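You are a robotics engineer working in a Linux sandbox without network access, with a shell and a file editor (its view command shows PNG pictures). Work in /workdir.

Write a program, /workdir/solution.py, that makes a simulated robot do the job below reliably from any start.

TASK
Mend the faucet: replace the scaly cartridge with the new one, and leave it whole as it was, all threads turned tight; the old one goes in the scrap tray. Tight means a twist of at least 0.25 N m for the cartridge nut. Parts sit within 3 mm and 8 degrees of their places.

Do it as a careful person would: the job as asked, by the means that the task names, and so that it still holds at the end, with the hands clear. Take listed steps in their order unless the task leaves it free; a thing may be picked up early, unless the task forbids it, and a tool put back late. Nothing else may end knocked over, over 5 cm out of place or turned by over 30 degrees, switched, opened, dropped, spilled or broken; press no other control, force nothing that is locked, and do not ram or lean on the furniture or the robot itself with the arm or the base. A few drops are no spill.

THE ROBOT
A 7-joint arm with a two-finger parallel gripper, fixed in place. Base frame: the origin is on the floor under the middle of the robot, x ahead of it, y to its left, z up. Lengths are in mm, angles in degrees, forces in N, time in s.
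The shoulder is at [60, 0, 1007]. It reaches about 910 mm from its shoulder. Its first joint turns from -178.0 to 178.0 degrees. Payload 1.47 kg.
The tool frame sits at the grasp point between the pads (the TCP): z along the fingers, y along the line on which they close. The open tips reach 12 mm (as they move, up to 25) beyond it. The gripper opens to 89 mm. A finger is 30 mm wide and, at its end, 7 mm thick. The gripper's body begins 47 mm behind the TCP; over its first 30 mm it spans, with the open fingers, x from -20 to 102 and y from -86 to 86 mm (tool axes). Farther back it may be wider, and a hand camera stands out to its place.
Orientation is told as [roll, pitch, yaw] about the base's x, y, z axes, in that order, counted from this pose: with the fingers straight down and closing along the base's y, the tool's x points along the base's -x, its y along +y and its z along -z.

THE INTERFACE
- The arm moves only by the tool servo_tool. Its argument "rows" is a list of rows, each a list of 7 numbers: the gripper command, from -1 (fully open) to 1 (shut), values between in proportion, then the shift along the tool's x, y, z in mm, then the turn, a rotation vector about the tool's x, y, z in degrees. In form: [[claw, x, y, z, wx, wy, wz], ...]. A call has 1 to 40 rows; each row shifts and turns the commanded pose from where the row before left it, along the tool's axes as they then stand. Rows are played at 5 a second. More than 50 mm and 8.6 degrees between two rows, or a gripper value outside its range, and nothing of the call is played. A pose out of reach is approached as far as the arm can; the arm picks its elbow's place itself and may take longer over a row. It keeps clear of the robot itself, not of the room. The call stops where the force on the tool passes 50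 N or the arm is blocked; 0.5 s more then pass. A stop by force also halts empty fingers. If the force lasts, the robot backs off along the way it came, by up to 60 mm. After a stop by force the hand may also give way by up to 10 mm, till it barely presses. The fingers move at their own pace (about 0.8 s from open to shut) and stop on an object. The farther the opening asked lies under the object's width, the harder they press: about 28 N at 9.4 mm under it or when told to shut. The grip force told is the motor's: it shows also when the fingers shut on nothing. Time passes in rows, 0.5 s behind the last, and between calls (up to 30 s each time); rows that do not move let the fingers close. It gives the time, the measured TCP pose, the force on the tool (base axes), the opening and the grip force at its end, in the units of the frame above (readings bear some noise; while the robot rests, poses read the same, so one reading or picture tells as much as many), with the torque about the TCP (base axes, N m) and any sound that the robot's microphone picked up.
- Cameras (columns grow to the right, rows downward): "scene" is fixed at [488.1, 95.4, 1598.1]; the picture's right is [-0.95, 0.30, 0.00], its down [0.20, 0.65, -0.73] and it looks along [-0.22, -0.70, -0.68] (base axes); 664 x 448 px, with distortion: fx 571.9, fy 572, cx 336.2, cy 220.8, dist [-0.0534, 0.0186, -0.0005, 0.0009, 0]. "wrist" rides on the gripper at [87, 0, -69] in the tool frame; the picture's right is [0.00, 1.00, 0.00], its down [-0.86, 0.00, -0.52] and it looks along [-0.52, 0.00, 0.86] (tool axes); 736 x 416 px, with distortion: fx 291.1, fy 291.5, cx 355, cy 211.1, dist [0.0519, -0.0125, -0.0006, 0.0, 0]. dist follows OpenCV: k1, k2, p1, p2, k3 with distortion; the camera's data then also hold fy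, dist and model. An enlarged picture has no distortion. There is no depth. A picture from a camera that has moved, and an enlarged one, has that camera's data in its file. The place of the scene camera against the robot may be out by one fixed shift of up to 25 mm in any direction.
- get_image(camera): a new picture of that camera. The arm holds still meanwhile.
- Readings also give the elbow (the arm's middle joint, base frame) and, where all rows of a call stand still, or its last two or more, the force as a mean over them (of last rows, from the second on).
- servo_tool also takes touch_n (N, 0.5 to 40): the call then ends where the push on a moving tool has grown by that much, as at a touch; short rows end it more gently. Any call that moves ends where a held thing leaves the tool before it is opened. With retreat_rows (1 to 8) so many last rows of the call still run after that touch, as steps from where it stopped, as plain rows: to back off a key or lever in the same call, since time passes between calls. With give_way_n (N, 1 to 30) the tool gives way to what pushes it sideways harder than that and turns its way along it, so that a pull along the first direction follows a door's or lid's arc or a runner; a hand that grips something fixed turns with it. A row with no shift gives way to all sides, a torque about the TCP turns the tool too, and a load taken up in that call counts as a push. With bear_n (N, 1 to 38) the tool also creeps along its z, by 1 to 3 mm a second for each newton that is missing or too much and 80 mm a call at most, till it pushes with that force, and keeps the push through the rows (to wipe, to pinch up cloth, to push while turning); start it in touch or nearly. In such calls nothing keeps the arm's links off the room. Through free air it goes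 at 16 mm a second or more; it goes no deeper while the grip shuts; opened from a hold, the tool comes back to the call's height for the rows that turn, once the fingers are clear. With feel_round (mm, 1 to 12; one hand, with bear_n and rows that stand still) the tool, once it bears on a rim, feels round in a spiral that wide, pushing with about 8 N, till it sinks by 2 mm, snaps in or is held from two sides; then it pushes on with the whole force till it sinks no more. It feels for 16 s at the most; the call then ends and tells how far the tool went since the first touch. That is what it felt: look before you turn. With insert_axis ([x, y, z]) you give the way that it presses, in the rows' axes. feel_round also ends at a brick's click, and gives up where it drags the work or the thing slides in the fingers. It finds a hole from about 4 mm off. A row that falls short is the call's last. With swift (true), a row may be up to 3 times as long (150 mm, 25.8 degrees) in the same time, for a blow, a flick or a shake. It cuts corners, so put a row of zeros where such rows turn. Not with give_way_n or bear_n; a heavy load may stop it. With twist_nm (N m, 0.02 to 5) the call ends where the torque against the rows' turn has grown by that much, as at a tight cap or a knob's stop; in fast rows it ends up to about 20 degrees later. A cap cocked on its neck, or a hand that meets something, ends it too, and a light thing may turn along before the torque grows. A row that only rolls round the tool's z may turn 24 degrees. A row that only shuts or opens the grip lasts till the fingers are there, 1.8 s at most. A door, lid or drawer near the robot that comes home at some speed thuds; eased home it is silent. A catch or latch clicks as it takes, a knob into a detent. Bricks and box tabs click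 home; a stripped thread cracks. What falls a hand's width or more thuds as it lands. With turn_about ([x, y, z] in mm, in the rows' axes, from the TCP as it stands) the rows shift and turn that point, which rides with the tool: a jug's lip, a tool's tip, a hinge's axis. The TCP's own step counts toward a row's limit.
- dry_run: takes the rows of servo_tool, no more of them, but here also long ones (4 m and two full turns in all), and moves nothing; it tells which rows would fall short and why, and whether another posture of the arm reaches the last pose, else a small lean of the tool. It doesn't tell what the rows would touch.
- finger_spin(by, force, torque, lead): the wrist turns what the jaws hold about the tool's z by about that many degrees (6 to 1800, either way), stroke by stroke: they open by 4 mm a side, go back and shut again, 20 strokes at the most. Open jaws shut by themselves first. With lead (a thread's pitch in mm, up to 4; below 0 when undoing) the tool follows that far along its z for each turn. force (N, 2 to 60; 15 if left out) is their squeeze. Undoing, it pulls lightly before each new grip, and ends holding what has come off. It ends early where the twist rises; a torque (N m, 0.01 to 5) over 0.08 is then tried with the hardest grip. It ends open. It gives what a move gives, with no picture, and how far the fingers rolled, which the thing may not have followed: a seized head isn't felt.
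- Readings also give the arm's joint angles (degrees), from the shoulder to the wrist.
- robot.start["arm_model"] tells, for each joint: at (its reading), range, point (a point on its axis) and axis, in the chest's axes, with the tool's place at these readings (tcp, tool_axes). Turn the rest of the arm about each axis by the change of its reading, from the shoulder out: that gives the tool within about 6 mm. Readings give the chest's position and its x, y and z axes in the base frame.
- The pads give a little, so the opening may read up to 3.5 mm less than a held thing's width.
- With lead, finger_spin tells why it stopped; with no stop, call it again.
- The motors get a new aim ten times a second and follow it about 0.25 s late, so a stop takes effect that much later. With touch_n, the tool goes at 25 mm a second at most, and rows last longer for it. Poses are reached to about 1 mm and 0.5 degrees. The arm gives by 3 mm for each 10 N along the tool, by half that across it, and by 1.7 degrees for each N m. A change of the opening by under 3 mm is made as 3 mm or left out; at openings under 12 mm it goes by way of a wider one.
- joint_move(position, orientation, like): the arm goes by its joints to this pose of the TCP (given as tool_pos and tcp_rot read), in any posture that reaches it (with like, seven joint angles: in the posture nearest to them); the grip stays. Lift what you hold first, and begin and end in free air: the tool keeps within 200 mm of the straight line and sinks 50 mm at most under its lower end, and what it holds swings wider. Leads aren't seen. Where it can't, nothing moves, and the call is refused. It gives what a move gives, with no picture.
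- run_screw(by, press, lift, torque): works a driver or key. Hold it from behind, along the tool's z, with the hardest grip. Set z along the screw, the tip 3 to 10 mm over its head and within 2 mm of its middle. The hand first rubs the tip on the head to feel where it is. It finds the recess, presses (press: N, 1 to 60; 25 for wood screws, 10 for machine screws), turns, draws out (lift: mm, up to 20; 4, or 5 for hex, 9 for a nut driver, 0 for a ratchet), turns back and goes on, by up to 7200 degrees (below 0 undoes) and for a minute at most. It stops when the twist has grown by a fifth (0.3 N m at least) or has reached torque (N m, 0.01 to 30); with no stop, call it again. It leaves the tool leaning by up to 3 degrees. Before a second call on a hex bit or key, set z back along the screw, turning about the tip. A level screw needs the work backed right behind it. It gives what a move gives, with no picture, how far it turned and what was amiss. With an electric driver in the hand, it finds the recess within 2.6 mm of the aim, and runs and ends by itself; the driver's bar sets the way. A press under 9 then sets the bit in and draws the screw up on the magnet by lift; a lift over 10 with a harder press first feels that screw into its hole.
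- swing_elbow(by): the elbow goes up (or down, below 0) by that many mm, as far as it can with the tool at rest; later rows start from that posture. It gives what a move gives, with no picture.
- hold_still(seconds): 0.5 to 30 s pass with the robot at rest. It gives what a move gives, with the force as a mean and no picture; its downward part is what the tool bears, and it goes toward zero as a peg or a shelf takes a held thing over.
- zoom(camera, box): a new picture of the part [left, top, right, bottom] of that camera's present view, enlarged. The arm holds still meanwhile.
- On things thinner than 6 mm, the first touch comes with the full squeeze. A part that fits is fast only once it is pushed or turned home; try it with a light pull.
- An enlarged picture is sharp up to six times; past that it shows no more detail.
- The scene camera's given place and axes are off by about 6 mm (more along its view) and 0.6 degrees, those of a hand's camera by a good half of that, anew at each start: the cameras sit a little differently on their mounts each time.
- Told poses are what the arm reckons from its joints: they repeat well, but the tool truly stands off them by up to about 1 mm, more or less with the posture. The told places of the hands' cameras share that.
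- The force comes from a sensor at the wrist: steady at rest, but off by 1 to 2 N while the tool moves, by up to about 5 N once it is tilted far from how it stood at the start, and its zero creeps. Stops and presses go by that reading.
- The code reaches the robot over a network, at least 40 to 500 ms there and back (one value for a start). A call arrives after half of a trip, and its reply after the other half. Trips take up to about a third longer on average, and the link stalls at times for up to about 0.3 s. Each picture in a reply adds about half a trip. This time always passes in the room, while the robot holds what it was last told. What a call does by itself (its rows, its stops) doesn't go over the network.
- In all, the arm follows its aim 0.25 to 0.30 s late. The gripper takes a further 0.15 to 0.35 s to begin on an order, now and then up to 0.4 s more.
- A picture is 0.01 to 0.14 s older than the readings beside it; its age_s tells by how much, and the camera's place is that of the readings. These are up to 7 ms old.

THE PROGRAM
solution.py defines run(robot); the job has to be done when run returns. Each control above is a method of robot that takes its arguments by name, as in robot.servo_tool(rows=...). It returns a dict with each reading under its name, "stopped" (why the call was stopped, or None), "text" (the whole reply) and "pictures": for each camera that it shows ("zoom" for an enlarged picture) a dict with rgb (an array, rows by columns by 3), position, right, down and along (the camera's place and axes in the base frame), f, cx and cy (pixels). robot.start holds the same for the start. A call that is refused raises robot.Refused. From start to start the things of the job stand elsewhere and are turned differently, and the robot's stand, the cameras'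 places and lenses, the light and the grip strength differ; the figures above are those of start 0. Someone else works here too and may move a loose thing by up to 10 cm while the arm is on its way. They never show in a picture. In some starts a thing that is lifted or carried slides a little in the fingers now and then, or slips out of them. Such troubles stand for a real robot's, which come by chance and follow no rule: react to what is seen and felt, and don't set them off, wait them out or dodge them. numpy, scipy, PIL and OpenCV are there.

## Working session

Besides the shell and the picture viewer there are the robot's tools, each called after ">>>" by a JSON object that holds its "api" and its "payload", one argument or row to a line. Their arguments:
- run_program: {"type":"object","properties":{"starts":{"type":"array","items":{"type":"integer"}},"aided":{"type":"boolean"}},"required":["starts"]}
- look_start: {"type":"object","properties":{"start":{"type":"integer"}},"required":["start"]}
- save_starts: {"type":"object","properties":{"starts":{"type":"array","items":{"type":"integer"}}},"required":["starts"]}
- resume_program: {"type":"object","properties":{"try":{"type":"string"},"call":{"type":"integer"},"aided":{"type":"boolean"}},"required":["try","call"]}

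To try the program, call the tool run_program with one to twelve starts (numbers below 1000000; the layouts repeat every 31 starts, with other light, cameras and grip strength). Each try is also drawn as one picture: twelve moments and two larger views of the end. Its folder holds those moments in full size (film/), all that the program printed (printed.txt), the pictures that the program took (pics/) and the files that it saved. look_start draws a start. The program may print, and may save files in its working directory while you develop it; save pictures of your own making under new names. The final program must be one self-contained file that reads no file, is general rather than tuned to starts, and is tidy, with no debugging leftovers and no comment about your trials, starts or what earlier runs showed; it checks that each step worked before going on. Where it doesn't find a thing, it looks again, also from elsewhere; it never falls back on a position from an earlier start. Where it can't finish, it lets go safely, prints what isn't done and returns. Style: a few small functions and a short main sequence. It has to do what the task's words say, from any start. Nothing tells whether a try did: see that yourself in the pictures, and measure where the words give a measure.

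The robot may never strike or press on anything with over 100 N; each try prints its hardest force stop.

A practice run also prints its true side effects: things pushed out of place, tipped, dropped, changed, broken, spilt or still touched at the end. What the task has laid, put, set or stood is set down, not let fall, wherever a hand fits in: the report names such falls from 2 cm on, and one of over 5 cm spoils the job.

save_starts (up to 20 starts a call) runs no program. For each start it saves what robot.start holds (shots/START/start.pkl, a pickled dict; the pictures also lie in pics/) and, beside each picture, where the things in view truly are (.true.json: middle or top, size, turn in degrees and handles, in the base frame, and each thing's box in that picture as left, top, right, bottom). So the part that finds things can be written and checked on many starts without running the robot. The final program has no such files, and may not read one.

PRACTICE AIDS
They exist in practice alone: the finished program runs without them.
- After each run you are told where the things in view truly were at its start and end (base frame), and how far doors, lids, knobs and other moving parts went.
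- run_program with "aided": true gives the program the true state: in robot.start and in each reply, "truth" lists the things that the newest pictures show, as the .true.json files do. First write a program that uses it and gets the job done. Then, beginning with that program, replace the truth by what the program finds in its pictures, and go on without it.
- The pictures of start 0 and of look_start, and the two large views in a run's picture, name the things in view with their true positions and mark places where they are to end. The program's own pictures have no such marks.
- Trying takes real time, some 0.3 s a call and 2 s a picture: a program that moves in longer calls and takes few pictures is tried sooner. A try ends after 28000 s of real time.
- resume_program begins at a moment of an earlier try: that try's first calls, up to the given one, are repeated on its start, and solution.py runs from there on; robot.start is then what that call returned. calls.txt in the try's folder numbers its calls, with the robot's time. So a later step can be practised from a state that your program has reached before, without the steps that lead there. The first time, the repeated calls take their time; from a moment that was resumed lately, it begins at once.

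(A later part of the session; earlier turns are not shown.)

```bash
cd /workdir; cat src/d_survey.py src/e_model.py src/f_parts.py src/g_counter.py
```

```text
# ---------------------------------------------------------------- survey

def speckled_spots(view, level):
    """The places within reach that look most like granite, if they lie at that level; best first."""
    grey = np.log(view.rgb.mean(axis=2, dtype=np.float32) + 20)
    grain = cv2.blur(np.abs(grey - cv2.GaussianBlur(grey, (0, 0), 2)), (5, 5))
    grain = cv2.GaussianBlur(cv2.erode(grain, np.ones((9, 9), np.uint8)), (0, 0), 12)
    points = view.on_level(view.pixels(), level)
    grain[np.linalg.norm(points - SHOULDER, axis=2) > 850] = 0
    while grain.max() > 0:
        spot = points[np.unravel_index(grain.argmax(), grain.shape)]
        grain[np.linalg.norm(points - spot, axis=2) < 150] = 0
        yield spot


def find_dots(view, near):
    """The pixels of the red and the blue dot on the handle, or None."""
    size, expected = 5 * view.scale(near), view.project(near)
    round_ones = [[blob for blob in view.blobs(colour) if 0.1 < blob[1] / size ** 2 < 2.5]
                  for colour in ('red', 'blue')]
    pairs = [np.array([red, blue]) for red, a in round_ones[0] for blue, b in round_ones[1]
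             if 0.5 < a / b < 2 and 1.1 < np.linalg.norm(red - blue) / (a * b) ** 0.25 < 3.6]
    return min(pairs, key=lambda pair: np.linalg.norm(pair[0] - expected), default=None)


def calibrate(sightings, guess):
    """The dots' places and the hand camera's true seat that fit all sightings, and the misfit in mm."""
    def misfit(values):
        errors = []
        for view, pixels in sightings:
            view.remount(twist(values[6:]))
            errors.append(np.cross(guess + values[:6].reshape(2, 3) - view.eye, view.rays(pixels)))
        return np.r_[np.ravel(errors), 0.2 * values[6:] / [3, 3, 3, 0.4, 0.4, 0.4]]

    values = least_squares(misfit, np.zeros(12)).x
    values = least_squares(misfit, values, loss='cauchy', f_scale=0.5).x
    return guess + values[:6].reshape(2, 3), twist(values[6:]), np.median(np.abs(misfit(values)[:-6]))


def sight_handle(arm, slab):
    """Looks at a slab from high up, from several sides; gives the rough place of the dots on the handle."""
    sightings = []
    for swing in (-60, 60, 0, -110, 110):
        arm.move(within_reach(tool_at(slab + 280 * UP, swing, 10)))
        slab = next(speckled_spots(arm.look(), slab[2]))
        view = arm.look(slab + 140 * UP, 80)
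        pixels = find_dots(view, slab + 140 * UP)
        if pixels is None:
            continue
        for earlier in sightings:
            dots, _, error = calibrate([earlier, (view, pixels)], slab)
            if error < 1 and 7 < np.linalg.norm(dots[0] - dots[1]) < 13:
                return dots.mean(axis=0)
        sightings.append((view, pixels))
    return None


def survey(arm):
    """Finds the handle and calibrates the hand camera on it. Gives its dots and views of the counter."""
    scene = View(arm.robot.start['pictures']['scene'])
    for slab in speckled_spots(scene, SHOULDER[2] - 150):
        arm.unwind(slab)
        top = sight_handle(arm, slab)
        if top is not None:
            break
    else:
        raise Trouble('the faucet was not found')
    sightings, views = [], []
    for swing, height, lean in ((135, 45, 0), (90, 100, 0), (45, 45, 0), (0, 70, 30), (0, 100, 0),
                                (-45, 45, 0), (-90, 100, 0), (-135, 45, 0)):
        arm.move(within_reach(tool_at(top + height * UP, swing, lean)))
        views.append(arm.look())
        close = arm.look(top, 35)
        pixels = find_dots(close, top)
        if pixels is not None:
            sightings.append((close, pixels))
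    dots, arm.mount, error = calibrate(sightings, top)
    if len(sightings) < 4 or error > 1:
        raise Trouble('the hand camera could not be calibrated')
    for view in views:
        view.remount(arm.mount)
    return dots, views


# ---------------------------------------------------------------- shapes and their fitting to pictures

def line_points(start, end, gap=2.0):
    """Points along a straight edge, each with the edge's direction."""
    count = max(1, round(np.linalg.norm(end - start) / gap))
    shares = (np.arange(count)[:, None] + 0.5) / count
    return np.c_[start + shares * (end - start), np.tile(unit(end - start), (count, 1))]


def circle_points(radius, z, x=0.0, y=0.0, gap=2.0):
    angles = np.linspace(0, 2 * np.pi, max(8, round(2 * np.pi * radius / gap)), endpoint=False)
    cos, sin = np.cos(angles), np.sin(angles)
    return np.c_[x + radius * cos, y + radius * sin, z + 0 * cos, -sin, cos, 0 * cos]


class Shape:
    """A turned body about z, by its outer and inner profiles of (radius, z), with prisms (two rims each) added."""

    def __init__(self, outer, inner=(), prisms=(), marks=()):
        self.outer, self.inner = np.array(outer, float), np.array(inner, float).reshape(-1, 2)
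        edges = [circle_points(*corner) for corner in (*outer, *inner) if corner[0] > 0] + list(marks)
        prisms = [np.array(prism, float) for prism in prisms]
        for prism in prisms:
            edges += [line_points(*ends) for ends in zip(*prism)]
            edges += [line_points(*ends) for rim in prism for ends in zip(rim, np.roll(rim, 1, axis=0))]
        self.faces = [np.unique(ConvexHull(prism.reshape(-1, 3)).equations.round(4), axis=0) for prism in prisms]
        self.edges = np.concatenate(edges)
        self.height = self.edges[:, 2].max()
        self.middle = self.height / 2 * UP

    def contains(self, points, margin=0.25):
        radius, z = np.hypot(points[..., 0], points[..., 1]), points[..., 2]
        solid = radius < np.interp(z, *self.outer.T[::-1], left=0, right=0) - margin
        for faces in self.faces:
            solid |= (points @ faces[:, :3].T + faces[:, 3]).max(axis=-1) < -margin
        if len(self.inner):
            solid &= radius > np.interp(z, *self.inner.T[::-1], left=-1, right=-1) + margin
        return solid

    @cached_property
    def filling(self):
        """Points in the body, close enough together to cover the cells of the counter's map."""
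        low, high = self.edges[:, :3].min(axis=0), self.edges[:, :3].max(axis=0)
        points = np.mgrid[tuple(slice(a, b, 1.9) for a, b in zip(low, high))].reshape(3, -1).T
        return np.r_[points[self.contains(points, 0)], self.edges[:, :3]]

    def outline(self, eye):
        """The edges and the flanks that show as seen from the eye, be they hidden or not."""
        lines, across = [self.edges], max(np.hypot(eye[0], eye[1]), 1e-3)
        for (r0, z0), (r1, z1) in zip(self.outer, self.outer[1:]):
            if z1 - z0 > 3 and abs(r1 - r0) < 1 and across > r0 > 0:
                for angle in np.arctan2(eye[1], eye[0]) + np.array([-1, 1]) * np.arccos(r0 / across):
                    side = np.array([np.cos(angle), np.sin(angle), 0])
                    lines.append(line_points(r0 * side + z0 * UP, r1 * side + z1 * UP, 1.5))
        return np.concatenate(lines)


def visible_edges(bodies, view, others=()):
    """Points and directions, in the base frame, of the edges of (shape, pose) bodies that a view should show."""
    points, tangents = [], []
    for shape, pose in bodies:
        outline = shape.outline(apply(inv(pose), view.eye))
        points.append(apply(pose, outline[:, :3]))
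        tangents.append(outline[:, 3:] @ pose[:3, :3].T)
    points, tangents = np.concatenate(points), np.concatenate(tangents)
    rays = unit(view.eye - points)
    sight = points[:, None] + rays[:, None] * np.geomspace(0.9, 100, 36)[:, None]
    # Foreshortened edges are thinned out, so that each counts by its length in the picture.
    seen = np.linalg.norm(np.cross(rays, tangents), axis=1) > np.arange(len(points)) * 0.618 % 1
    for shape, pose in (*bodies, *others):
        seen[seen] = ~shape.contains(apply(inv(pose), sight[seen])).any(axis=1)
    return points[seen], tangents[seen]


def edge_offsets(view, points, tangents):
    """For model edge points: the way across each edge, the offset to the picture's edge and the gap, in mm."""
    across, pixel = unit(np.cross(points - view.eye, tangents)), 1 / view.scale(points.mean(axis=0))
    layers, gaps = view.directions(points, tangents), []
    for side in (-1, 0, 1):
        column, row = view.project(points + side * pixel * across).T
        gaps.append(map_coordinates(view.gaps, [layers, row, column], order=1, mode='nearest'))
    return across, (gaps[0] - gaps[2]) / 4 * pixel, np.sqrt(gaps[1]) * pixel, pixel


def refine(bodies, views, spread, coarse=3.0, others=()):
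    """Moves bodies as one till their edges lie on those in the views. Gives the motion and the share that fits.

    spread tells how far they may be off: in x, y and z, and turned about these axes.
    """
    middle = apply(bodies[0][1], bodies[0][0].middle)
    motion, total = np.eye(4), np.zeros(6)
    stiffness = np.diag(np.asarray(spread, float) ** -2)
    for stage, blur in enumerate(np.repeat(np.geomspace(coarse, 0.3, 5), 4)):
        if stage % 8 == 0:
            moved = [(shape, motion @ pose) for shape, pose in bodies]
            edges, since = [visible_edges(moved, view, others) for view in views], inv(motion)
        matrix, vector, hits, count = stiffness.copy(), -stiffness @ total, 0.0, 0.0
        for view, (points, tangents) in zip(views, edges):
            points, tangents = apply(motion @ since, points), tangents @ (motion @ since)[:3, :3].T
            seen = view.sample(view.unhidden, view.project(points))
            count += max(seen.sum(), 0.5 * len(points), 80)
            if seen.any():
                across, offset, gap, pixel = edge_offsets(view, points[seen], tangents[seen])
                width = max(blur, pixel)
                weights = np.exp(-0.5 * (gap / width) ** 2)
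                slope = np.c_[across, np.radians(np.cross(points[seen] - middle - total[:3], across))]
                matrix += slope.T * weights @ slope / (4 * width ** 2)
                vector += slope.T * weights @ offset / (4 * width ** 2)
                hits += weights.sum()
        total += np.linalg.solve(matrix, vector)
        motion = shift(*middle) @ twist(total) @ shift(*-middle)
    return motion, hits / count


def scan(part, view, attitudes, points, others):
    """Tries a part in all attitudes at all points. Gives its likeliest poses, refined, with their fits; best first."""
    scale = view.scale(points.mean(axis=0))
    near = np.exp(-view.gaps / (2 * (3 * scale) ** 2))
    near -= 0.8 * np.array([cv2.blur(layer, (int(30 * scale) + 1,) * 2) for layer in near])
    near *= view.unhidden
    tiles = np.unique((points[:, :2] - points[:, :2].min(axis=0)) // 130, axis=0, return_inverse=True)[1].ravel()
    tried = []
    for attitude, tile in product(attitudes, np.unique(tiles)):
        spots = points[tiles == tile]
        pose, moves = shift(*spots.mean(axis=0)) @ attitude, (spots - spots.mean(axis=0))[:, None]
        edges, tangents = visible_edges([(part.shape, pose)], view)
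        edges, tangents = edges[::len(edges) // 70 + 1], tangents[::len(edges) // 70 + 1]
        scores = view.sample(near, view.project(edges + moves), view.directions(edges, tangents)).mean(axis=1)
        for colour, marks in part.colours.items():
            scores += 0.2 * view.sample(view.colours[colour], view.project(apply(pose, marks) + moves)).mean(axis=1)
        tried.append((scores.max(), shift(*moves[scores.argmax(), 0]) @ pose))
    tried.sort(key=lambda entry: -entry[0])
    return sorted((settle(part, pose, view, others) for _, pose in tried[:14]), key=lambda entry: -entry[0])


def settle(part, pose, view, others):
    """How well a part fits a view near a pose, and where exactly."""
    motion, fit = refine([(part.shape, pose)], [view], (5, 5, 4, 10, 10, 15), others=others)
    pose = motion @ pose
    return fit, pose


# ---------------------------------------------------------------- the parts of the faucet

def bar(x0, x1, half, bottom, top, rise=0.0):
    return [[(x, -half, bottom + z), (x, half, bottom + z), (x, half, top + z), (x, -half, top + z)]
            for x, z in ((x0, 0), (x1, rise))]


def hexagon(corner, bottom, top):
    return [[(*(corner * turn(yaw=angle)[:2, 0]), z) for angle in range(0, 360, 60)] for z in (bottom, top)]


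DOTS = np.array([6.0, 0.0, 27.0])
HANDLE_SHAPE = Shape([(21.9, 0), (21.9, 20.7), (20.8, 24.7), (0, 27.3)], [(5.5, 0), (5.5, 19)],
                     [bar(19, 87, 9.5, 15.6, 21.8, 7)], [circle_points(2.5, DOTS[2], DOTS[0], y) for y in (-5, 5)])
RING_SHAPE = Shape([(24.5, 0), (24.5, 11.7), (24.1, 15.8)], [(22, 0), (22, 12.8), (13.4, 12.9), (13.1, 15.8)])
NUT_SHAPE = Shape([(18.9, 0), (18.9, 8.8)], [(13.5, 0), (12.9, 20.2)], [hexagon(20.6, 9.3, 20.2)])
CARTRIDGE_SHAPE = Shape([(17.5, 2), (17.5, 8), (17.5, 32.5), (12.5, 32.6), (12.5, 55.5), (11.4, 56.8), (4.9, 56.9),
                         (4.9, 79), (4, 80)])
BODY_SHAPE = Shape([(23.9, 25), (23.9, 122), (23.5, 132)], [(17.6, 88), (17.6, 121), (19, 122), (19.4, 131), (20.4, 132)],
                   [bar(22, 110, 11.5, 76.5, 86.5, 14), bar(-60, 108, 60, 0, 20)])


TRAY_SHAPE = Shape([(0, 0), (0, 1)], prisms=[bar(-50, 50, 45, 0, 4), bar(-50, -46, 45, 0, 22), bar(46, 50, 45, 0, 22),
                                             *(np.add(bar(-50, 50, 2, 0, 22), (0, y, 0)) for y in (-43, 43))])
SLAB_TOP, RIM, THREAD_START = 20.0, 132.0, 130.0


class Part:
    """A loose thing and its last known pose.

    seat: its height on the faucet; width and zone: what the pads close on, and between which heights;
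    period: the turn about its axis after which it looks the same (0 if round); rests: rolls in which it can lie.
    """

    def __init__(self, name, shape, seat=0.0, width=0.0, zone=(0, 0), period=0, rests=(0,), **colours):
        self.name, self.shape, self.seat, self.width, self.zone = name, shape, seat, width, zone
        self.period, self.rests, self.pose = period, rests, None
        self.colours = {colour: circle_points(*ring, gap=12)[:, :3] for colour, ring in colours.items()}

    @property
    def body(self):
        return self.shape, self.pose

    @property
    def middle(self):
        return apply(self.pose, self.shape.middle)

    def corners(self, pose=None):
        return apply(self.pose if pose is None else pose, self.shape.edges[:, :3])

    def lying_attitudes(self):
        """The ways in which it can rest on a level surface, with its middle over the origin."""
        for roll in self.rests:
            rest = turn(roll) @ shift(*-self.shape.middle)
            rest = raised(rest, -self.corners(rest)[:, 2].min())
            for yaw in range(0, 360 if roll % 180 else self.period or 1, 15):
                yield turn(yaw=yaw) @ rest

    def crooked_attitudes(self):
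        """Attitudes near its last one, about its middle."""
        last = shift(*-self.middle) @ self.pose
        tilts = [np.eye(4)] + [turn(yaw=way) @ turn(tilt) @ turn(yaw=-way)
                               for tilt in (14, 28, 44) for way in range(0, 360, 45)]
        spins = range(0, self.period or 1, 15)
        return [tilt @ last @ turn(yaw=spin) for tilt, spin in product(tilts, spins)
                if spin < 60 and self.period < 360 or spin == 0 or tilt is tilts[0]]


def make_parts():
    return (Part('the handle', HANDLE_SHAPE, 149.5, 43.7, (2, 21), 360, (0, 180, 90, -90)),
            Part('the cover ring', RING_SHAPE, 132, 48.8, (2, 15), 0, (0, 180, 90)),
            Part('the cartridge nut', NUT_SHAPE, 122.5, 35.7, (10, 20), 60, (0, 180, 95), brass=(16, 12)),
            Part('the old cartridge', CARTRIDGE_SHAPE, 90.4, 24.8, (34, 55), 0, (0, 90), brass=(2, 72)),
            Part('the new cartridge', CARTRIDGE_SHAPE, 90.4, 24.8, (34, 55), 0, (0, 90), brass=(2, 72), blue=(14, 20)))


# ---------------------------------------------------------------- the counter

def plain_counter(view, faucet):
    """The pixels of bare counter: smooth, colourless and joined to the faucet's surroundings."""
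    colours = np.log(cv2.GaussianBlur(view.rgb, (0, 0), 1.3) / view.tint + 15).astype(np.float32)
    slope = np.hypot(cv2.Sobel(colours, -1, 1, 0), cv2.Sobel(colours, -1, 0, 1)).max(axis=2)
    plain = (slope < 0.17) & (np.ptp(colours, axis=2) < 0.25) & view.unhidden
    plain = cv2.morphologyEx(plain.astype(np.uint8), cv2.MORPH_OPEN, np.ones((7, 7), np.uint8))
    count, labels = cv2.connectedComponents(plain, connectivity=4)
    around = view.sample(labels, view.project(apply(faucet, circle_points(125, 0, 24)[:, :3])))
    return ((np.bincount(around, minlength=count) >= 12) & (np.arange(count) > 0))[labels]


def disc(radius):
    return cv2.getStructuringElement(cv2.MORPH_ELLIPSE, (2 * round(radius / Counter.CELL) + 1,) * 2)


class Counter:
    """A map of the counter around the faucet: how far its edge is, and how high other things stand on it."""

    CELL, SIZE = 3.0, 340

    def __init__(self, views, faucet):
        self.level = faucet[2, 3]
        self.corner = place(faucet) - np.array([1, 1, 0]) * self.CELL * self.SIZE / 2
        self.points = self.corner + self.CELL * np.mgrid[:self.SIZE, :self.SIZE, :1].transpose(1, 2, 3, 0)[:, :, 0]
        masks = [plain_counter(view, faucet) for view in views]

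        def votes(height):
            return sum(view.sample(mask, view.project(self.points + height * UP)).astype(int)
                       for view, mask in zip(views, masks))

        sure = cv2.morphologyEx((votes(0) >= 3).astype(np.uint8), cv2.MORPH_OPEN, disc(9))
        if not sure.any():
            raise Trouble('the counter was not made out')
        outline = cv2.fillConvexPoly(np.zeros_like(sure), cv2.convexHull(cv2.findNonZero(sure)), 1)
        self.edge = cv2.distanceTransform(outline, cv2.DIST_L2, 5) * self.CELL
        solid = cv2.morphologyEx((votes(0) < 2).astype(np.uint8), cv2.MORPH_OPEN, disc(5)) > 0
        solid &= self.edge > 12
        self.clutter = np.full(solid.shape, self.level, np.float32)
        for height in range(15, 130, 15):
            self.clutter[solid] = self.level + height
            solid &= votes(height) == 0

    def cells(self, points):
        cells = np.clip((points[..., :2] - self.corner[:2]) / self.CELL + 0.5, 0, self.SIZE - 1).astype(int)
        return cells[..., 0], cells[..., 1]

    def relief(self, bodies, margin=0, clutter=True):
        """The height of everything over each cell, with all things grown sideways by a margin."""
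        relief = self.clutter.copy() if clutter else np.full_like(self.clutter, self.level)
        for shape, pose in bodies:
            points = apply(pose, shape.filling)
            np.maximum.at(relief, self.cells(points), points[:, 2].astype(np.float32))
        return cv2.dilate(relief, disc(margin))

    def forget(self, body, margin):
        """Takes a known thing out of the clutter."""
        self.clutter[self.relief([body], margin, clutter=False) > self.level + 1] = self.level

    def room(self, relief):
        """Each cell's distance to the nearest thing."""
        return cv2.distanceTransform((relief < self.level + 3).astype(np.uint8), cv2.DIST_L2, 5) * self.CELL

    def lift(self, relief, points):
        """How far points have to rise to be clear of a relief."""
        return (relief[self.cells(points)] - points[..., 2]).max(axis=-1)
```

```bash
cd /workdir; cat src/h_job.py
```

```text
# ---------------------------------------------------------------- knowing where things are

GOOD_FIT, FAIR_FIT = 0.62, 0.5
MOST_SWING, LEANS = 140, (-35, 65)


class Bench:
    """What is known of the faucet, its parts and the tray, and the looking that keeps it up to date."""

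    def __init__(self, arm):
        self.arm, self.held, self.grasp = arm, None, None
        self.parts = self.handle, self.ring, self.nut, self.old, self.new = make_parts()
        self.faucet, self.tray = Part('the faucet', BODY_SHAPE, period=360), Part('the scrap tray', TRAY_SHAPE)

    def set_up(self):
        dots, views = survey(self.arm)
        facing = turn(yaw=heading(dots[1] - dots[0]) - 90)
        self.faucet.pose = shift(*dots.mean(axis=0)) @ facing @ shift(*-DOTS) @ shift(z=-self.handle.seat)
        for part in (self.handle, self.ring, self.nut, self.old):
            part.pose = self.seat(part)
        motion, _ = refine([self.faucet.body, self.ring.body], views, (2, 2, 1, 0.01, 0.01, 5), 4, [self.handle.body])
        self.move_faucet(motion)
        self.handle_turn = heading((inv(self.faucet.pose) @ facing)[:3, 0])
        self.nut.pose = self.nut.pose @ turn(yaw=30)
        self.counter = Counter(views, self.faucet.pose)
        self.counter.forget(self.faucet.body, 30)
        self.find_tray(views)
        self.counter.forget(self.tray.body, 45)
        self.search(self.new)
        self.counter.forget(self.new.body, 30)

    def seat(self, part):
        return self.faucet.pose @ shift(z=part.seat)

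    def on_faucet(self, part):
        x, y, z = apply(inv(self.faucet.pose), part.middle)
        return np.hypot(x, y) < 35 and z > 100

    def mounted(self):
        return [part for part in self.parts if part.pose is not None and part is not self.held and self.on_faucet(part)]

    def bodies(self, *without):
        things = (self.faucet, self.tray, *self.parts)
        return [thing.body for thing in things if thing.pose is not None and thing not in (self.held, *without)]

    def move_faucet(self, motion):
        for thing in (*self.mounted(), self.faucet):
            thing.pose = motion @ thing.pose

    def measure_faucet(self, view, loose=None):
        """Corrects the place of the faucet, which stands free and may be nudged."""
        bodies = [thing.body for thing in (self.faucet, *self.mounted()) if thing is not loose]
        motion, fit = refine(bodies, [view], (3, 3, 0.5, 0.01, 0.01, 3), others=[loose.body] if loose else ())
        if fit > 0.4:
            self.move_faucet(motion)
        return fit > 0.4

    def ground(self, around, radius, gap):
        """Points on the counter or the slab around a place."""
        steps = np.arange(-radius, radius + 1, gap)
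        points = around * (1, 1, 0) + lattice(steps, steps, [self.counter.level])
        x, y, _ = apply(inv(self.faucet.pose), points).T
        points[(np.abs(x - 24) < 84) & (np.abs(y) < 60), 2] += SLAB_TOP
        return points[(self.counter.edge[self.counter.cells(points)] > 0) & (np.hypot(x, y) > 30)]

    def measure(self, part, view):
        """Corrects a part's pose from a close view; tells whether it is there."""
        others = self.bodies(part)
        fits = [settle(part, part.pose, view, others)]
        if fits[0][0] < GOOD_FIT:
            steps = np.arange(-12, 13, 4)
            fits += scan(part, view, part.crooked_attitudes(), part.middle + lattice(steps, steps, steps), others)
            spots = self.ground(part.middle, 24, 4)
            if part is not self.held and not self.on_faucet(part) and len(spots):
                fits += scan(part, view, part.lying_attitudes(), spots, others)
        fit, pose = max(fits, key=lambda entry: entry[0])
        if fit > FAIR_FIT and not self.is_other(part, pose):
            part.pose = pose
            return True
        return False

    def is_other(self, part, pose):
        """Whether a pose found for a part is really that of another one."""
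        middle = apply(pose, part.shape.middle)
        return any(other is not part and other.pose is not None and not self.on_faucet(other)
                   and np.linalg.norm(other.middle - middle) < 15 for other in self.parts)

    def lookouts(self, around):
        """Takes the hand to places from which the counter around a point is seen, and gives a view from each."""
        toward = turn(yaw=bearing(around))[:3, :3]
        for ahead, aside, swing in ((-30, 0, 0), (0, 0, 100), (0, 0, -100), (-30, 220, 0), (-30, -220, 0),
                                    (130, 0, 0), (100, 200, 30), (100, -200, -30), (-60, 420, 0), (-60, -420, 0)):
            point = (around + toward @ (ahead, aside, 0)) * (1, 1, 0) + (self.counter.level + 230) * UP
            try:
                self.travel(within_reach(tool_at(point, swing, 20)))
            except Trouble:
                continue
            yield self.arm.look()

    def search(self, part):
        """Looks for a part all around its last known place."""
        last = part.middle if part.pose is not None else place(self.faucet.pose)
        self.arm.grip(89)
        part.pose = None
        for view in self.lookouts(last):
            if not self.measure_faucet(view):
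                self.refind_faucet(view)
            spots = self.ground(place(self.arm.tool), 330, 6)
            spots = spots[view.sample(view.unhidden, view.project(spots))]
            guesses = [pose for _, pose in scan(part, view, part.lying_attitudes(), spots, self.bodies())]
            guesses = [pose for k, pose in enumerate(guesses) if not self.is_other(part, pose)
                       and all(np.linalg.norm(place(pose) - place(better)) > 25 for better in guesses[:k])][:3]
            if np.linalg.norm((last - place(self.faucet.pose))[:2]) < 90:
                guesses.insert(1, raised(self.seat(part), 10))
            for part.pose in guesses:
                if self.measure(part, self.arm.look(part.middle, 55)):
                    return
            part.pose = None
        raise Trouble(f'{part.name} was not found')

    def refind_faucet(self, view):
        steps = np.arange(-110, 111, 6)
        attitudes = [shift(*-place(self.faucet.pose)) @ self.faucet.pose @ turn(yaw=yaw) for yaw in range(-24, 25, 6)]
        fit, pose = scan(self.faucet, view, attitudes, place(self.faucet.pose) + lattice(steps, steps, [0]), ())[0]
        if fit > FAIR_FIT:
            self.move_faucet(shift(*pose[:2, 3], self.counter.level) @ turn(yaw=heading(pose[:3, 0]))
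                             @ inv(self.faucet.pose))

    def see_tray(self, view):
        """Finds the tray in a view as a red patch of its size on the counter."""
        _, labels, stats, _ = cv2.connectedComponentsWithStats(view.colours['red'].astype(np.uint8))
        for label in np.flatnonzero(stats[1:, cv2.CC_STAT_AREA] > 600) + 1:
            points = view.on_level(view.pixels()[labels == label], self.counter.level + 15)
            middle, sides, angle = cv2.minAreaRect(points[:, :2].astype(np.float32))
            if 80 < min(sides) and max(sides) < 122 and self.counter.edge[self.counter.cells(np.array(middle))] > 15:
                self.tray.pose = shift(*middle, self.counter.level) @ turn(yaw=angle + 90 * (sides[1] > sides[0]))
                return True
        return False

    def find_tray(self, views=()):
        last = place(self.faucet.pose if self.tray.pose is None else self.tray.pose)
        if not any(map(self.see_tray, views)) and not any(map(self.see_tray, self.lookouts(last))):
            raise Trouble('the scrap tray was not found')

    # ------------------------------------------------------------ getting about

    def load_points(self):
        """The hand and what it holds, in the tool frame."""
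        hand = hand_points(round(self.arm.opening))
        return np.r_[hand, self.held.corners(self.grasp)] if self.held else hand

    def route(self, corners, relief):
        """Poses from corner to corner that pass over everything. With a load they keep as low as that allows."""
        states = [self.arm.state()] + [np.r_[place(pose), angles_of(pose)] for pose in corners]
        states = np.concatenate([np.linspace(a, b, int(max(np.linalg.norm(b[:2] - a[:2]) / 20, abs(b - a)[3:].max() / 8)) + 2)
                                 [k > 0:] for k, (a, b) in enumerate(zip(states, states[1:]))])
        poses, points = np.array([tool_from(state) for state in states]), self.load_points()
        clear = states[:, 2] + 14 + self.counter.lift(relief, points @ poses[:, :3, :3].transpose(0, 2, 1) + states[:, None, :3])
        if self.held:
            poses[:, 2, 3] = maximum_filter1d(clear, 3)
        else:
            poses[:, 2, 3] = np.maximum(states[:, 2], max(clear.max(), min(states[[0, -1], 2].max(), self.counter.level + 130)))
        return poses

    def danger(self, poses, room):
        """How much harm it would do along a route if the load fell: more when high up, near the edge or near clutter."""
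        points = poses[:, :3, 3]
        rows = np.maximum(np.linalg.norm(np.diff(points, axis=0), axis=1) / 30, 0.7)
        cells = self.counter.cells(points[1:])
        fall = points[1:, 2] - self.counter.level - 20
        harm = np.exp(-self.counter.edge[cells] / 60) + 0.3 * np.exp(-room[cells] / 40) + 0.02
        return (rows * fall * harm).sum()

    def travel(self, goal):
        """Goes to a pose over all that is in the way, and comes down on it from above."""
        relief, start = self.counter.relief(self.bodies(), 20), self.arm.tool
        routes = [self.route([goal], relief)]
        if self.held and np.linalg.norm(place(goal) - place(start)) > 90:
            for way, radius, attitude in product(range(0, 360, 30), (115, 175), (start, goal)):
                point = apply(self.faucet.pose @ turn(yaw=way), np.array([radius, 0, 0]))
                corner = shift(*point - place(attitude)) @ attitude
                if abs(swing_of(corner)) < MOST_SWING + 15:
                    routes.append(self.route([corner, goal], relief))
            room = self.counter.room(self.counter.clutter)
            routes = [min(routes, key=lambda poses: self.danger(poses, room) + 50 * max(0, *map(stretch, poses)))]
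        poses = routes[0]
        poses[0, 2, 3], poses[-1, 2, 3] = max(poses[0, 2, 3], start[2, 3]), max(poses[-1, 2, 3], goal[2, 3])
        steps = [poses[0]]
        for before, pose in zip(poses, poses[1:]):
            rise = pose[2, 3] - before[2, 3]
            steps += [raised(before, rise), pose] if rise > 20 else [raised(pose, -rise), pose] if rise < -20 else [pose]
        self.go(*map(within_reach, steps), goal)

    def go(self, *poses, **options):
        """A move that has to arrive, or end at a touch if one is asked for. Tells whether it was a touch."""
        stopped = self.arm.move(*poses, **options)
        if self.held:
            self.held.pose = self.arm.tool @ self.grasp
            if stopped and 'left the tool' in stopped:
                self.arm.wait(1.5)
            if self.arm.opening < 0.6 * self.held.width:
                lost, self.held = self.held, None
                raise Trouble(f'{lost.name} slipped out of the fingers')
        if stopped and 'left the tool' in stopped and not self.held:
            return self.go(poses[-1], **options)
        if stopped and ('touch_n' not in options or 'left the tool' in stopped or 'reach' in stopped):
            raise Trouble(f'a move was stopped: {stopped}')
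        return bool(stopped)
```

```bash
cd /workdir; cat src/i_hands.py; cat dev/spy.py dev/lib.py dev/mk.sh
```

```text
# ---------------------------------------------------------------- handling the parts

def lean_for(grasp):
    """The tool's lean at which a part that is held like this stands upright."""
    return (np.degrees(np.arctan2(grasp[0, 2], -grasp[2, 2])) + 110) % 360 - 110


def grips(part):
    """Tool poses in which the pads would close on a part."""
    axis, reach, (low, high) = part.pose[:3, 2], finger_reach(part.width), part.zone
    for lean in (0, -20, 20, -35, 35):
        if abs(axis[2]) > 0.77:
            end = shift(z=low) if axis[2] > 0 else shift(z=high) @ turn(180)
            for yaw in range(0, 360, {0: 15, 60: 60, 360: 180}[part.period]):
                yield part.pose @ end @ turn(0, lean, yaw) @ FINGERS_DOWN @ shift(np.clip(lean / 3, -10, 10), 0, -reach)
        else:
            middle = apply(part.pose, (low + high) / 2 * UP)
            for yaw, side in ((0, 1), (180, -1)):
                yield shift(*middle) @ turn(0, lean, heading(axis) + yaw) @ FINGERS_DOWN @ shift(7 * side, 0, 9 - reach)


class Fitter(Bench):
    """The steps of the job."""

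    def plan_grip(self, part):
        """The best tool pose to grip a part in, and whether it is good enough."""
        opening = round(part.width + 16)
        hand = hand_points(opening) + (0, 0, finger_reach(part.width) - finger_reach(opening))
        tight, wide = (self.counter.relief(self.bodies(part), margin) for margin in (0, 12))
        plans = []
        for tool in grips(part):
            lift = max(0, self.counter.lift(tight, apply(tool, hand)) + 2)
            tool = raised(tool, lift)
            points, lean = apply(tool, hand), lean_for(inv(tool) @ part.pose)
            faults = (max(0, lift - np.ptp(part.zone) + 6) + max(0, stretch(tool))
                      + max(0, abs(swing_of(tool)) - MOST_SWING)
                      + 20 * part.shape.contains(apply(inv(part.pose), points)).any())
            cost = (lift + 0.3 * min(self.counter.lift(wide, points), 40) + 0.6 * abs(lean)
                    + 3 * abs(lean - np.clip(lean, *LEANS)) + 0.1 * max(0, stretch(raised(tool, 60)))
                    + 0.03 * abs(swing_of(tool) - swing_of(self.arm.tool)) + 0.03 * abs(swing_of(tool)))
            if part is self.handle:
                cost -= 4 * tool[:3, 0] @ part.pose[:3, 0]
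            plans.append((100 * faults + cost, faults == 0, tool))
        _, good, tool = min(plans, key=lambda plan: plan[0])
        return tool, good

    def hover(self, part, tool):
        """A tool pose raised till the fingertips are over a part."""
        tips = apply(tool, hand_points(round(part.width + 16)))[:, 2].min()
        return within_reach(raised(tool, max(0, part.corners()[:, 2].max() + 18 - tips)))

    def find(self, part):
        """Takes a close look at a part from where it would be gripped, and searches for it if it has gone."""
        for _ in range(3):
            if part.pose is None:
                self.search(part)
            self.travel(self.hover(part, self.plan_grip(part)[0]))
            self.arm.grip(min(89, part.width + 30))
            view = self.arm.look(part.middle, 25 + 0.35 * part.shape.height)
            if self.on_faucet(part):
                self.measure_faucet(view, part)
            if self.measure(part, view):
                return
            self.search(part)
        raise Trouble(f'{part.name} could not be made out from close by')

    def reach_for(self, part, above=0.0):
        """Puts the open fingers around a part that has just been found."""
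        tool, good = self.plan_grip(part)
        if not good:
            raise Trouble(f'there is no room to grip {part.name}')
        tool, hover = raised(tool, above), self.hover(part, tool)
        self.arm.grip(part.width + 16)
        if np.linalg.norm(hover - self.arm.tool) > 10 or abs(swing_of(hover) - swing_of(self.arm.tool)) > 20:
            self.travel(hover)
        self.go(hover, raised(tool, hover[2, 3] - tool[2, 3]))
        if self.go(tool, step=5, touch_n=8) and self.arm.tool[2, 3] > tool[2, 3] + 3:
            raise Trouble(f'the fingers met something on the way to {part.name}')

    def take(self, part):
        """Grips a part, unscrews it if need be, and lifts it clear."""
        self.reach_for(part)
        self.arm.grip(0)
        if not -4 < self.arm.opening - part.width < 12:
            raise Trouble(f'the fingers missed {part.name}')
        self.grasp = inv(self.arm.tool) @ part.pose
        if part is self.nut and self.on_faucet(part) and self.height_of(part) < THREAD_START - 1:
            self.unscrew()
        self.held = part
        relief = self.counter.relief(self.bodies(), 3)
        way = self.faucet.pose[:3, 2] if not self.on_faucet(part) else part.pose[:3, 2]
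        lift = self.counter.lift(relief, part.corners(self.arm.tool @ self.grasp))
        if self.on_faucet(part):
            lift = self.faucet_top() - part.corners(self.arm.tool @ self.grasp)[:, 2].min()
        self.go(within_reach(shift(*way * (max(lift, 0) + 10)) @ self.arm.tool), step=15)

    def height_of(self, part):
        return part.pose[2, 3] - self.faucet.pose[2, 3]

    def faucet_top(self):
        return max(thing.corners()[:, 2].max() for thing in (self.faucet, *self.mounted()))

    def unscrew(self):
        for _ in range(4):
            if 'come off' in self.arm.spin(by=-1500, lead=-1.5):
                self.arm.grip(0)
                return
        raise Trouble('the cartridge nut did not come off')

    def check_grasp(self):
        """Measures how the held part sits in the fingers, as it may have slid; gives the view."""
        part = self.held
        view = self.arm.look(part.middle - 8 * UP, 30 + 0.25 * part.shape.height)
        if self.measure(part, view):
            self.grasp = inv(self.arm.tool) @ part.pose
        return view

    def lower(self, tool):
        """Comes down to a pose till the load rests; tells how far above the pose that was."""
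        self.go(raised(tool, -5), step=3, touch_n=4)
        return self.arm.tool[2, 3] - tool[2, 3]

    def let_go(self):
        """Opens the fingers and draws them up clear of whatever was between them."""
        part, self.held = self.held, None
        self.arm.grip(min(89, max(self.arm.opening, 25) + 14))
        self.go(within_reach(raised(self.arm.tool, 35)) if part is None else self.hover(part, self.arm.tool), step=15)

    def standing(self, point, swing):
        """The tool pose that sets the held part down at a point, as upright as the hand can bring it."""
        tool = tool_at(point, swing, np.clip(lean_for(self.grasp), *LEANS))
        pose = tool @ self.grasp
        offset = point - apply(pose, self.held.shape.middle)
        lowest = min(self.held.corners(pose)[:, 2].min(), apply(tool, self.load_points())[:, 2].min())
        return shift(*offset[:2], point[2] - lowest) @ tool

    def free_spot(self):
        """The tool pose for setting the held part down with room around it, away from the edge and near at hand."""
        counter, load = self.counter, self.load_points()
        room, wide = counter.room(counter.relief(self.bodies())), counter.relief(self.bodies(), 20)

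        def crowding(points):
            cells = counter.cells(points)
            return 150 * np.exp(-room[cells] / 20) + 150 * np.exp(-counter.edge[cells] / 45)

        spots = counter.points[::5, ::5].reshape(-1, 3)
        far = np.maximum(0, np.hypot(*(spots - SHOULDER)[:, :2].T) - 665)
        costs = 3 * far + 0.08 * (np.linalg.norm(spots - place(self.faucet.pose), axis=1)
                                  + np.linalg.norm((spots - self.held.middle)[:, :2], axis=1))
        plans = []
        for k, swing in product(np.argsort(costs + 2 * crowding(spots))[:25], range(-120, 121, 30)):
            tool = self.standing(spots[k], swing)
            faults = max(0, counter.lift(wide, apply(tool, load))) + max(0, stretch(raised(tool, 20)))
            cost = crowding(self.held.corners(tool @ self.grasp)).max() + 0.05 * abs(swing - swing_of(self.arm.tool))
            plans.append((costs[k] + cost + 10 * faults, tool))
        return min(plans, key=lambda plan: plan[0])[1]

    def set_aside(self):
        """Sets the held part down on a free spot of the counter, upright if possible."""
        self.check_grasp()
        tool = self.free_spot()
        self.travel(raised(tool, 22))
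        self.check_grasp()
        tool = self.standing(self.held.middle * (1, 1, 0) + self.counter.level * UP, swing_of(tool))
        self.go(raised(tool, 10), step=10)
        self.lower(tool)
        self.let_go()

    def discard(self):
        """Sets the held part down in the tray."""
        self.check_grasp()
        for _ in range(3):
            spot, relief = place(self.tray.pose) + 4 * UP, self.counter.relief(self.bodies(self.tray), 15)
            tool = min((within_reach(raised(self.standing(spot, swing), 40)) for swing in range(-120, 121, 30)),
                       key=lambda tool: max(0, self.counter.lift(relief, apply(tool, self.load_points())) + 40)
                       + 0.05 * abs(swing_of(tool) - swing_of(self.arm.tool)))
            foot = apply(tool @ self.grasp, self.held.shape.middle / 2)
            tool = within_reach(shift(*(spot - foot)[:2]) @ tool)
            self.travel(tool)
            if not self.see_tray(self.arm.look()):
                self.set_aside()
                return self.find_tray()
            if np.linalg.norm(place(self.tray.pose)[:2] - spot[:2]) < 14:
                break
        self.lower(raised(tool, spot[2] - self.held.corners(tool @ self.grasp)[:, 2].min() - 5))
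        self.let_go()

    def seating(self, part):
        """The tool pose that holds a part on its seat, with the wrist turned as little as may be."""
        seat = raised(self.seat(part), THREAD_START - part.seat if part is self.nut else 0)
        if part is self.handle:
            return seat @ turn(yaw=self.handle_turn) @ inv(self.grasp)
        relief, load = self.counter.relief([self.faucet.body], 10), hand_points(0)
        tools = [seat @ turn(yaw=heading((inv(seat) @ part.pose)[:3, 0]) + yaw) @ inv(self.grasp) for yaw in range(0, 360, 15)]
        return min(tools, key=lambda tool: abs(swing_of(tool) - swing_of(self.arm.tool))
                   + 5 * max(0, abs(swing_of(tool)) - 100) + 20 * max(0, stretch(raised(tool, 60))))

    def mount(self):
        """Brings the held part onto its seat, or sets it aside if it sits too crooked in the fingers for that."""
        part = self.held
        self.check_grasp()
        for attempt in range(4):
            tool = self.seating(part)
            clear = self.faucet_top() + 8 - (tool @ self.grasp)[2, 3]
            relief = self.counter.relief([thing.body for thing in (self.faucet, *self.mounted())])
            short = max(0, self.counter.lift(relief, apply(tool, hand_points(round(part.width + 6)))) + 1.5)
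            if abs(lean_for(self.grasp)) > 25 or short > 16 or stretch(raised(tool, clear)) > 8:
                break
            if attempt == 0:
                self.travel(raised(tool, clear))
            else:
                self.go(raised(tool, clear), step=10)
            self.measure_faucet(self.check_grasp(), part)
            error = place(inv(self.seat(part)) @ part.pose)
            if np.hypot(*error[:2]) > 3 or slant(part.pose) > 4:
                continue
            tool = self.seating(part)
            self.go(raised(tool, clear - 3), step=5)
            if self.lower(raised(tool, short + 5 if short > 3 else 0)) < 7:
                return self.let_go()
            self.go(raised(self.arm.tool, tool[2, 3] + clear - self.arm.tool[2, 3]), step=10)
        self.set_aside()

    # ------------------------------------------------------------ steps with their checks

    def is_off(self, part):
        return not self.on_faucet(part)

    def in_tray(self, part):
        x, y, z = apply(inv(self.tray.pose), part.middle)
        return abs(x) < 42 and abs(y) < 38 and z < 55

    def is_seated(self, part):
        offset = inv(self.seat(part)) @ part.pose
        highest = THREAD_START - part.seat + 2.5 if part is self.nut else 2.5
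        turned = abs(wrap(heading(offset[:3, 0]) - self.handle_turn)) if part is self.handle else 0
        return np.hypot(*offset[:2, 3]) < 2.5 and -3 < offset[2, 3] < highest and slant(offset) < 5 and turned < 4

    def transfer(self, part, deliver, done):
        """Takes a part and delivers it, again and again till it is seen to be where it belongs."""
        trouble = 'it does not stay in its place'
        for _ in range(10):
            try:
                self.find(part)
                if done(part):
                    return
                self.take(part)
                deliver()
            except Trouble as reason:
                trouble = reason
                self.recover()
        raise Trouble(f'{part.name}: {trouble}')

    def recover(self):
        """Frees the hand after a step that failed."""
        for step in (self.set_aside if self.held else self.let_go, self.let_go):
            try:
                return step()
            except Trouble:
                pass

    def tighten(self):
        """Screws the nut down till it takes well over the twist that counts as tight."""
        for _ in range(5):
            self.transfer(self.nut, self.mount, self.is_seated)
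            self.reach_for(self.nut, 1)
            self.arm.grip(0)
            tight = 'torque asked for' in self.arm.spin(by=1700, lead=1.5, torque=0.4)
            self.nut.pose = raised(self.nut.pose, self.nut.seat - self.height_of(self.nut))
            self.let_go()
            self.find(self.nut)
            if tight and self.height_of(self.nut) < self.nut.seat + 1.5:
                return
        raise Trouble('the cartridge nut is not tight')

    def press_ring(self):
        """Pushes the cover ring home with the fingertips, till it snaps in."""
        for force in (24, 30, 36):
            self.transfer(self.ring, self.mount, self.is_seated)
            top = self.ring.corners()[:, 2].max()
            tool = tool_at(self.ring.middle * (1, 1, 0) + (top + finger_reach(31)) * UP, swing_of(self.arm.tool))
            self.go(raised(tool, 18))
            self.arm.grip(31)
            self.go(raised(tool, 4), step=10)
            self.go(raised(tool, -32), step=1.5, touch_n=force)
            snapped = 'snap' in self.arm.reply['text']
            self.go(raised(tool, 40), step=15)
            if snapped:
                return
        raise Trouble('the cover ring did not snap in')


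def run(robot):
    fitter = Fitter(Arm(robot))
    handle, ring, nut, old, new = fitter.parts
    steps = [('find the faucet, the new cartridge and the tray', fitter.set_up),
             ('take off the handle', lambda: fitter.transfer(handle, fitter.set_aside, fitter.is_off)),
             ('take off the cover ring', lambda: fitter.transfer(ring, fitter.set_aside, fitter.is_off)),
             ('unscrew the cartridge nut', lambda: fitter.transfer(nut, fitter.set_aside, fitter.is_off)),
             ('put the old cartridge in the tray', lambda: fitter.transfer(old, fitter.discard, fitter.in_tray)),
             ('put in the new cartridge', lambda: fitter.transfer(new, fitter.mount, fitter.is_seated)),
             ('screw the nut tight', fitter.tighten),
             ('snap the cover ring on', fitter.press_ring),
             ('put the handle on', lambda: fitter.transfer(handle, fitter.mount, fitter.is_seated))]
    for k, (_, step) in enumerate(steps):
        try:
            step()
        except Trouble as reason:
            print(f'Stopped, as {reason}. Not done:', '; '.join(name for name, _ in steps[k:]))
            break
    else:
        print('The faucet is mended and the old cartridge is in the scrap tray.')
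    fitter.arm.move(within_reach(raised(fitter.arm.tool, 70)))


# ======================= development only =======================
import pickle as _pickle
TRUTH = {}
class Spy:
    """Wraps the robot: keeps the truth and counts calls."""
    def __init__(s, robot):
        s._r = robot; s.start = robot.start; s.Refused = robot.Refused; s.n = 0; s.clock = 0
        s._truth(robot.start)
    def _truth(s, rep):
        s.fresh = {t['name']: t for t in rep.get('truth', [])}
        TRUTH.update(s.fresh)
    def __getattr__(s, name):
        f = getattr(s._r, name)
        def g(**kw):
            s.n += 1
            rep = f(**kw); s.clock = rep.get('clock', s.clock)
            if 'truth' in rep: s._truth(rep)
            if rep.get('pictures'): s.picture = list(rep['pictures'].values())[-1]
            return rep
        return g
_look = Arm.look
def _spy_look(s, point=None, radius=None):
    v = _look(s, point, radius)
    v.n = s.robot.n
    d = dict(s.robot.picture); d['rgb'] = cv2.imencode('.png', d['rgb'])[1]
    _pickle.dump(dict(picture=d, tool=s.tool, opening=s.opening, mount=s.mount, tint=s.tint, truth=s.robot.fresh, tag=getattr(s, 'tag', ''), point=point), open(f'v{s.robot.n:03d}.pkl', 'wb'))
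    return v
Arm.look = _spy_look
np.set_printoptions(precision=2, suppress=True, linewidth=200)
def tw(T): return np.r_[place(T), Rotation.from_matrix(T[:3, :3]).as_rotvec(degrees=True)]
NAMES = {'the handle': 'faucet handle', 'the cover ring': 'cover ring', 'the cartridge nut': 'cartridge nut', 'the old cartridge': 'scaly cartridge', 'the new cartridge': 'new cartridge'}
LOG = open('log.txt', 'w'); BRIEF = []
def log(*a, brief=False):
    line = ' '.join(str(x) for x in a); LOG.write(line + '\n'); LOG.flush()
    if brief: BRIEF.append(line)
def uvz(b, p):
    return np.round(apply(inv(b.faucet.pose), np.asarray(p, float)), 1)
def describe(b, part):
    if part.pose is None: return 'none'
    s = f'{uvz(b, part.middle)} slant {slant(part.pose):.1f} yaw {heading(part.pose[:3, 0]):.0f}'
    t = b.arm.robot.fresh.get(NAMES.get(part.name))
    if t:
        c = apply(part.pose, np.array([32.5, 0, 14.5])) if part is b.handle else part.middle
        s += f' | err {np.round(c - t["centre"], 1)} true slant {t.get("tilt")}'
    return s
def wrapm(cls, name, before=None, after=None):
    f = getattr(cls, name)
    def g(s, *a, **k):
        arm = getattr(s, 'arm', s); r = arm.robot
        if before: log(f'[{r.n} t{r.clock:.0f}]', name, before(s, *a, **k))
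        try: out = f(s, *a, **k)
        except Trouble as e:
            if not getattr(e, 'told', 0): e.told = 1; log(f'[{r.n} t{r.clock:.0f}] TROUBLE in {name}: {e}', brief=True)
            raise
        if after:
            x = after(s, out, *a, **k)
            if x: log(f'[{r.n} t{r.clock:.0f}]   {name} ->', x)
        return out
    setattr(cls, name, g)
FITS = []
_settle, _refine = settle, refine
def settle(*a):
    r = _settle(*a); FITS.append(r[0]); return r
def refine(*a, **k):
    r = _refine(*a, **k); refine.last = r; return r
def _meas(s, out, part, view):
    x = f'{part.name} v{view.n} {out} first {FITS0():.2f} best {max(FITS):.2f} n{len(FITS)} {"HELD lean %.1f " % lean_for(inv(s.arm.tool) @ part.pose) if part is s.held else ""}{describe(s, part)}'
    return x
def FITS0(): return FITS[0]
_measure = Bench.measure
def _m(s, part, view):
    FITS.clear(); state = dict(parts={p.name: p.pose for p in (*s.parts, s.faucet, s.tray)}, held=s.held and s.held.name, part=part.name)
    out = _measure(s, part, view)
    _pickle.dump({**state, 'out': out, 'pose': part.pose, 'fits': list(FITS)}, open(f'm{view.n:03d}.pkl', 'wb'))
    return out
Bench.measure = _m
wrapm(Bench, 'measure', None, _meas)
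wrapm(Bench, 'measure_faucet', None, lambda s, o, *a: f'{refine.last[1]:.2f} {place(s.faucet.pose)} {heading(s.faucet.pose[:3,0]):.1f}')
wrapm(Bench, 'search', lambda s, p: p.name)
wrapm(Bench, 'see_tray', None, lambda s, o, v: f'{uvz(s, place(s.tray.pose))} true {TRUTH.get("mixer scrap", {}).get("top")} {place(s.tray.pose)}' if o else 'no')
def _setup(s, o):
    _pickle.dump(vars(s.counter), open('counter.pkl', 'wb'))
    return f'mount {tw(s.arm.mount)} faucet {place(s.faucet.pose)} turn {s.handle_turn:.1f}'
wrapm(Bench, 'set_up', None, _setup)
def _go(s, o, *p, **k):
    e = tw(inv(p[-1]) @ s.arm.tool); r = s.arm.reply
    return f'{len(p)} {uvz(s, place(s.arm.tool))} sw {swing_of(s.arm.tool):.0f} err {np.round(e, 1)} F {r["ft_force"]} w {s.arm.opening} {"TOUCH" if o else ""} {r.get("heard") or ""}'
wrapm(Bench, 'go', None, _go)
for _n in ('take', 'find', 'reach_for'): wrapm(Fitter, _n, lambda s, p, *a: p.name)
for _n in ('set_aside', 'discard', 'mount', 'recover', 'tighten', 'press_ring', 'let_go'): wrapm(Fitter, _n, lambda s, *a: '')
wrapm(Fitter, 'transfer', lambda s, p, *a: '=========== ' + p.name)
wrapm(Arm, 'spin', None, lambda s, o, **k: ' | '.join(l for l in o.split('\n') if not l.startswith(('chest', 'elbow', 'clock'))))
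_run = run
def run(robot):
    spy = Spy(robot)
    try: _run(spy)
    finally:
        print('\n'.join(BRIEF[-8:]))
import sys, glob, pickle, os
_src = ''.join(open(f).read() for f in sorted(glob.glob('/workdir/src/*.py')))
exec(compile(_src, 'src', 'exec'))
np.set_printoptions(precision=2, suppress=True, linewidth=200)
def tw(T): return np.r_[place(T), Rotation.from_matrix(T[:3, :3]).as_rotvec(degrees=True)]
def load(f, mount=None):
    d = pickle.load(open(f, 'rb')); p = dict(d['picture']); p['rgb'] = cv2.imdecode(p['rgb'], 1)
    v = View(p, d['tool'], d['opening'], d['mount'] if mount is None else mount, d.get('tint', 1.0)); v.d = d; v.file = f
    return v
def views_of(run): return sorted(glob.glob(f'/workdir/runs/{run}/v*.pkl'))
def sheet(ims, cols, out='/tmp/m1.png', scale=1.0, names=None):
    t = []
    for k, i in enumerate(ims):
        i = cv2.resize(np.ascontiguousarray(i[..., ::-1]), None, fx=scale, fy=scale, interpolation=cv2.INTER_AREA)
        if names: cv2.putText(i, str(names[k]), (4, 14), 0, 0.45, (0, 255, 255), 1)
        t.append(i)
    h = max(i.shape[0] for i in t); w = max(i.shape[1] for i in t)
    t = [np.pad(i, ((0, h - i.shape[0]), (0, w - i.shape[1]), (0, 0))) for i in t]
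    while len(t) % cols: t.append(t[0] * 0)
    cv2.imwrite(out, np.vstack([np.hstack(t[k:k + cols]) for k in range(0, len(t), cols)]))
def draw(v, bodies, others=(), edges=False):
    im = v.rgb.copy()
    if edges: im[v.gaps.min(0) == 0] = (255, 0, 255)
    if bodies:
        p, t = visible_edges(bodies, v, others); uv = v.project(p); ok = v.sample(v.unhidden, uv)
        _, off, gap, px = edge_offsets(v, p, t)
        for q, o, g in zip(uv, ok, gap):
            cv2.circle(im, tuple(np.round(np.clip(q, -999, 1999)).astype(int).tolist()), 1, (0, 0, 255) if not o else (0, 255, 0) if g < 1.5 * max(px, 0.3) else (255, 0, 0), -1)
    return im
cd /workdir; cat src/*.py dev/spy.py "$@" > solution.py; (cd /tmp; python -c "import runpy; runpy.run_path('/workdir/solution.py')")
```

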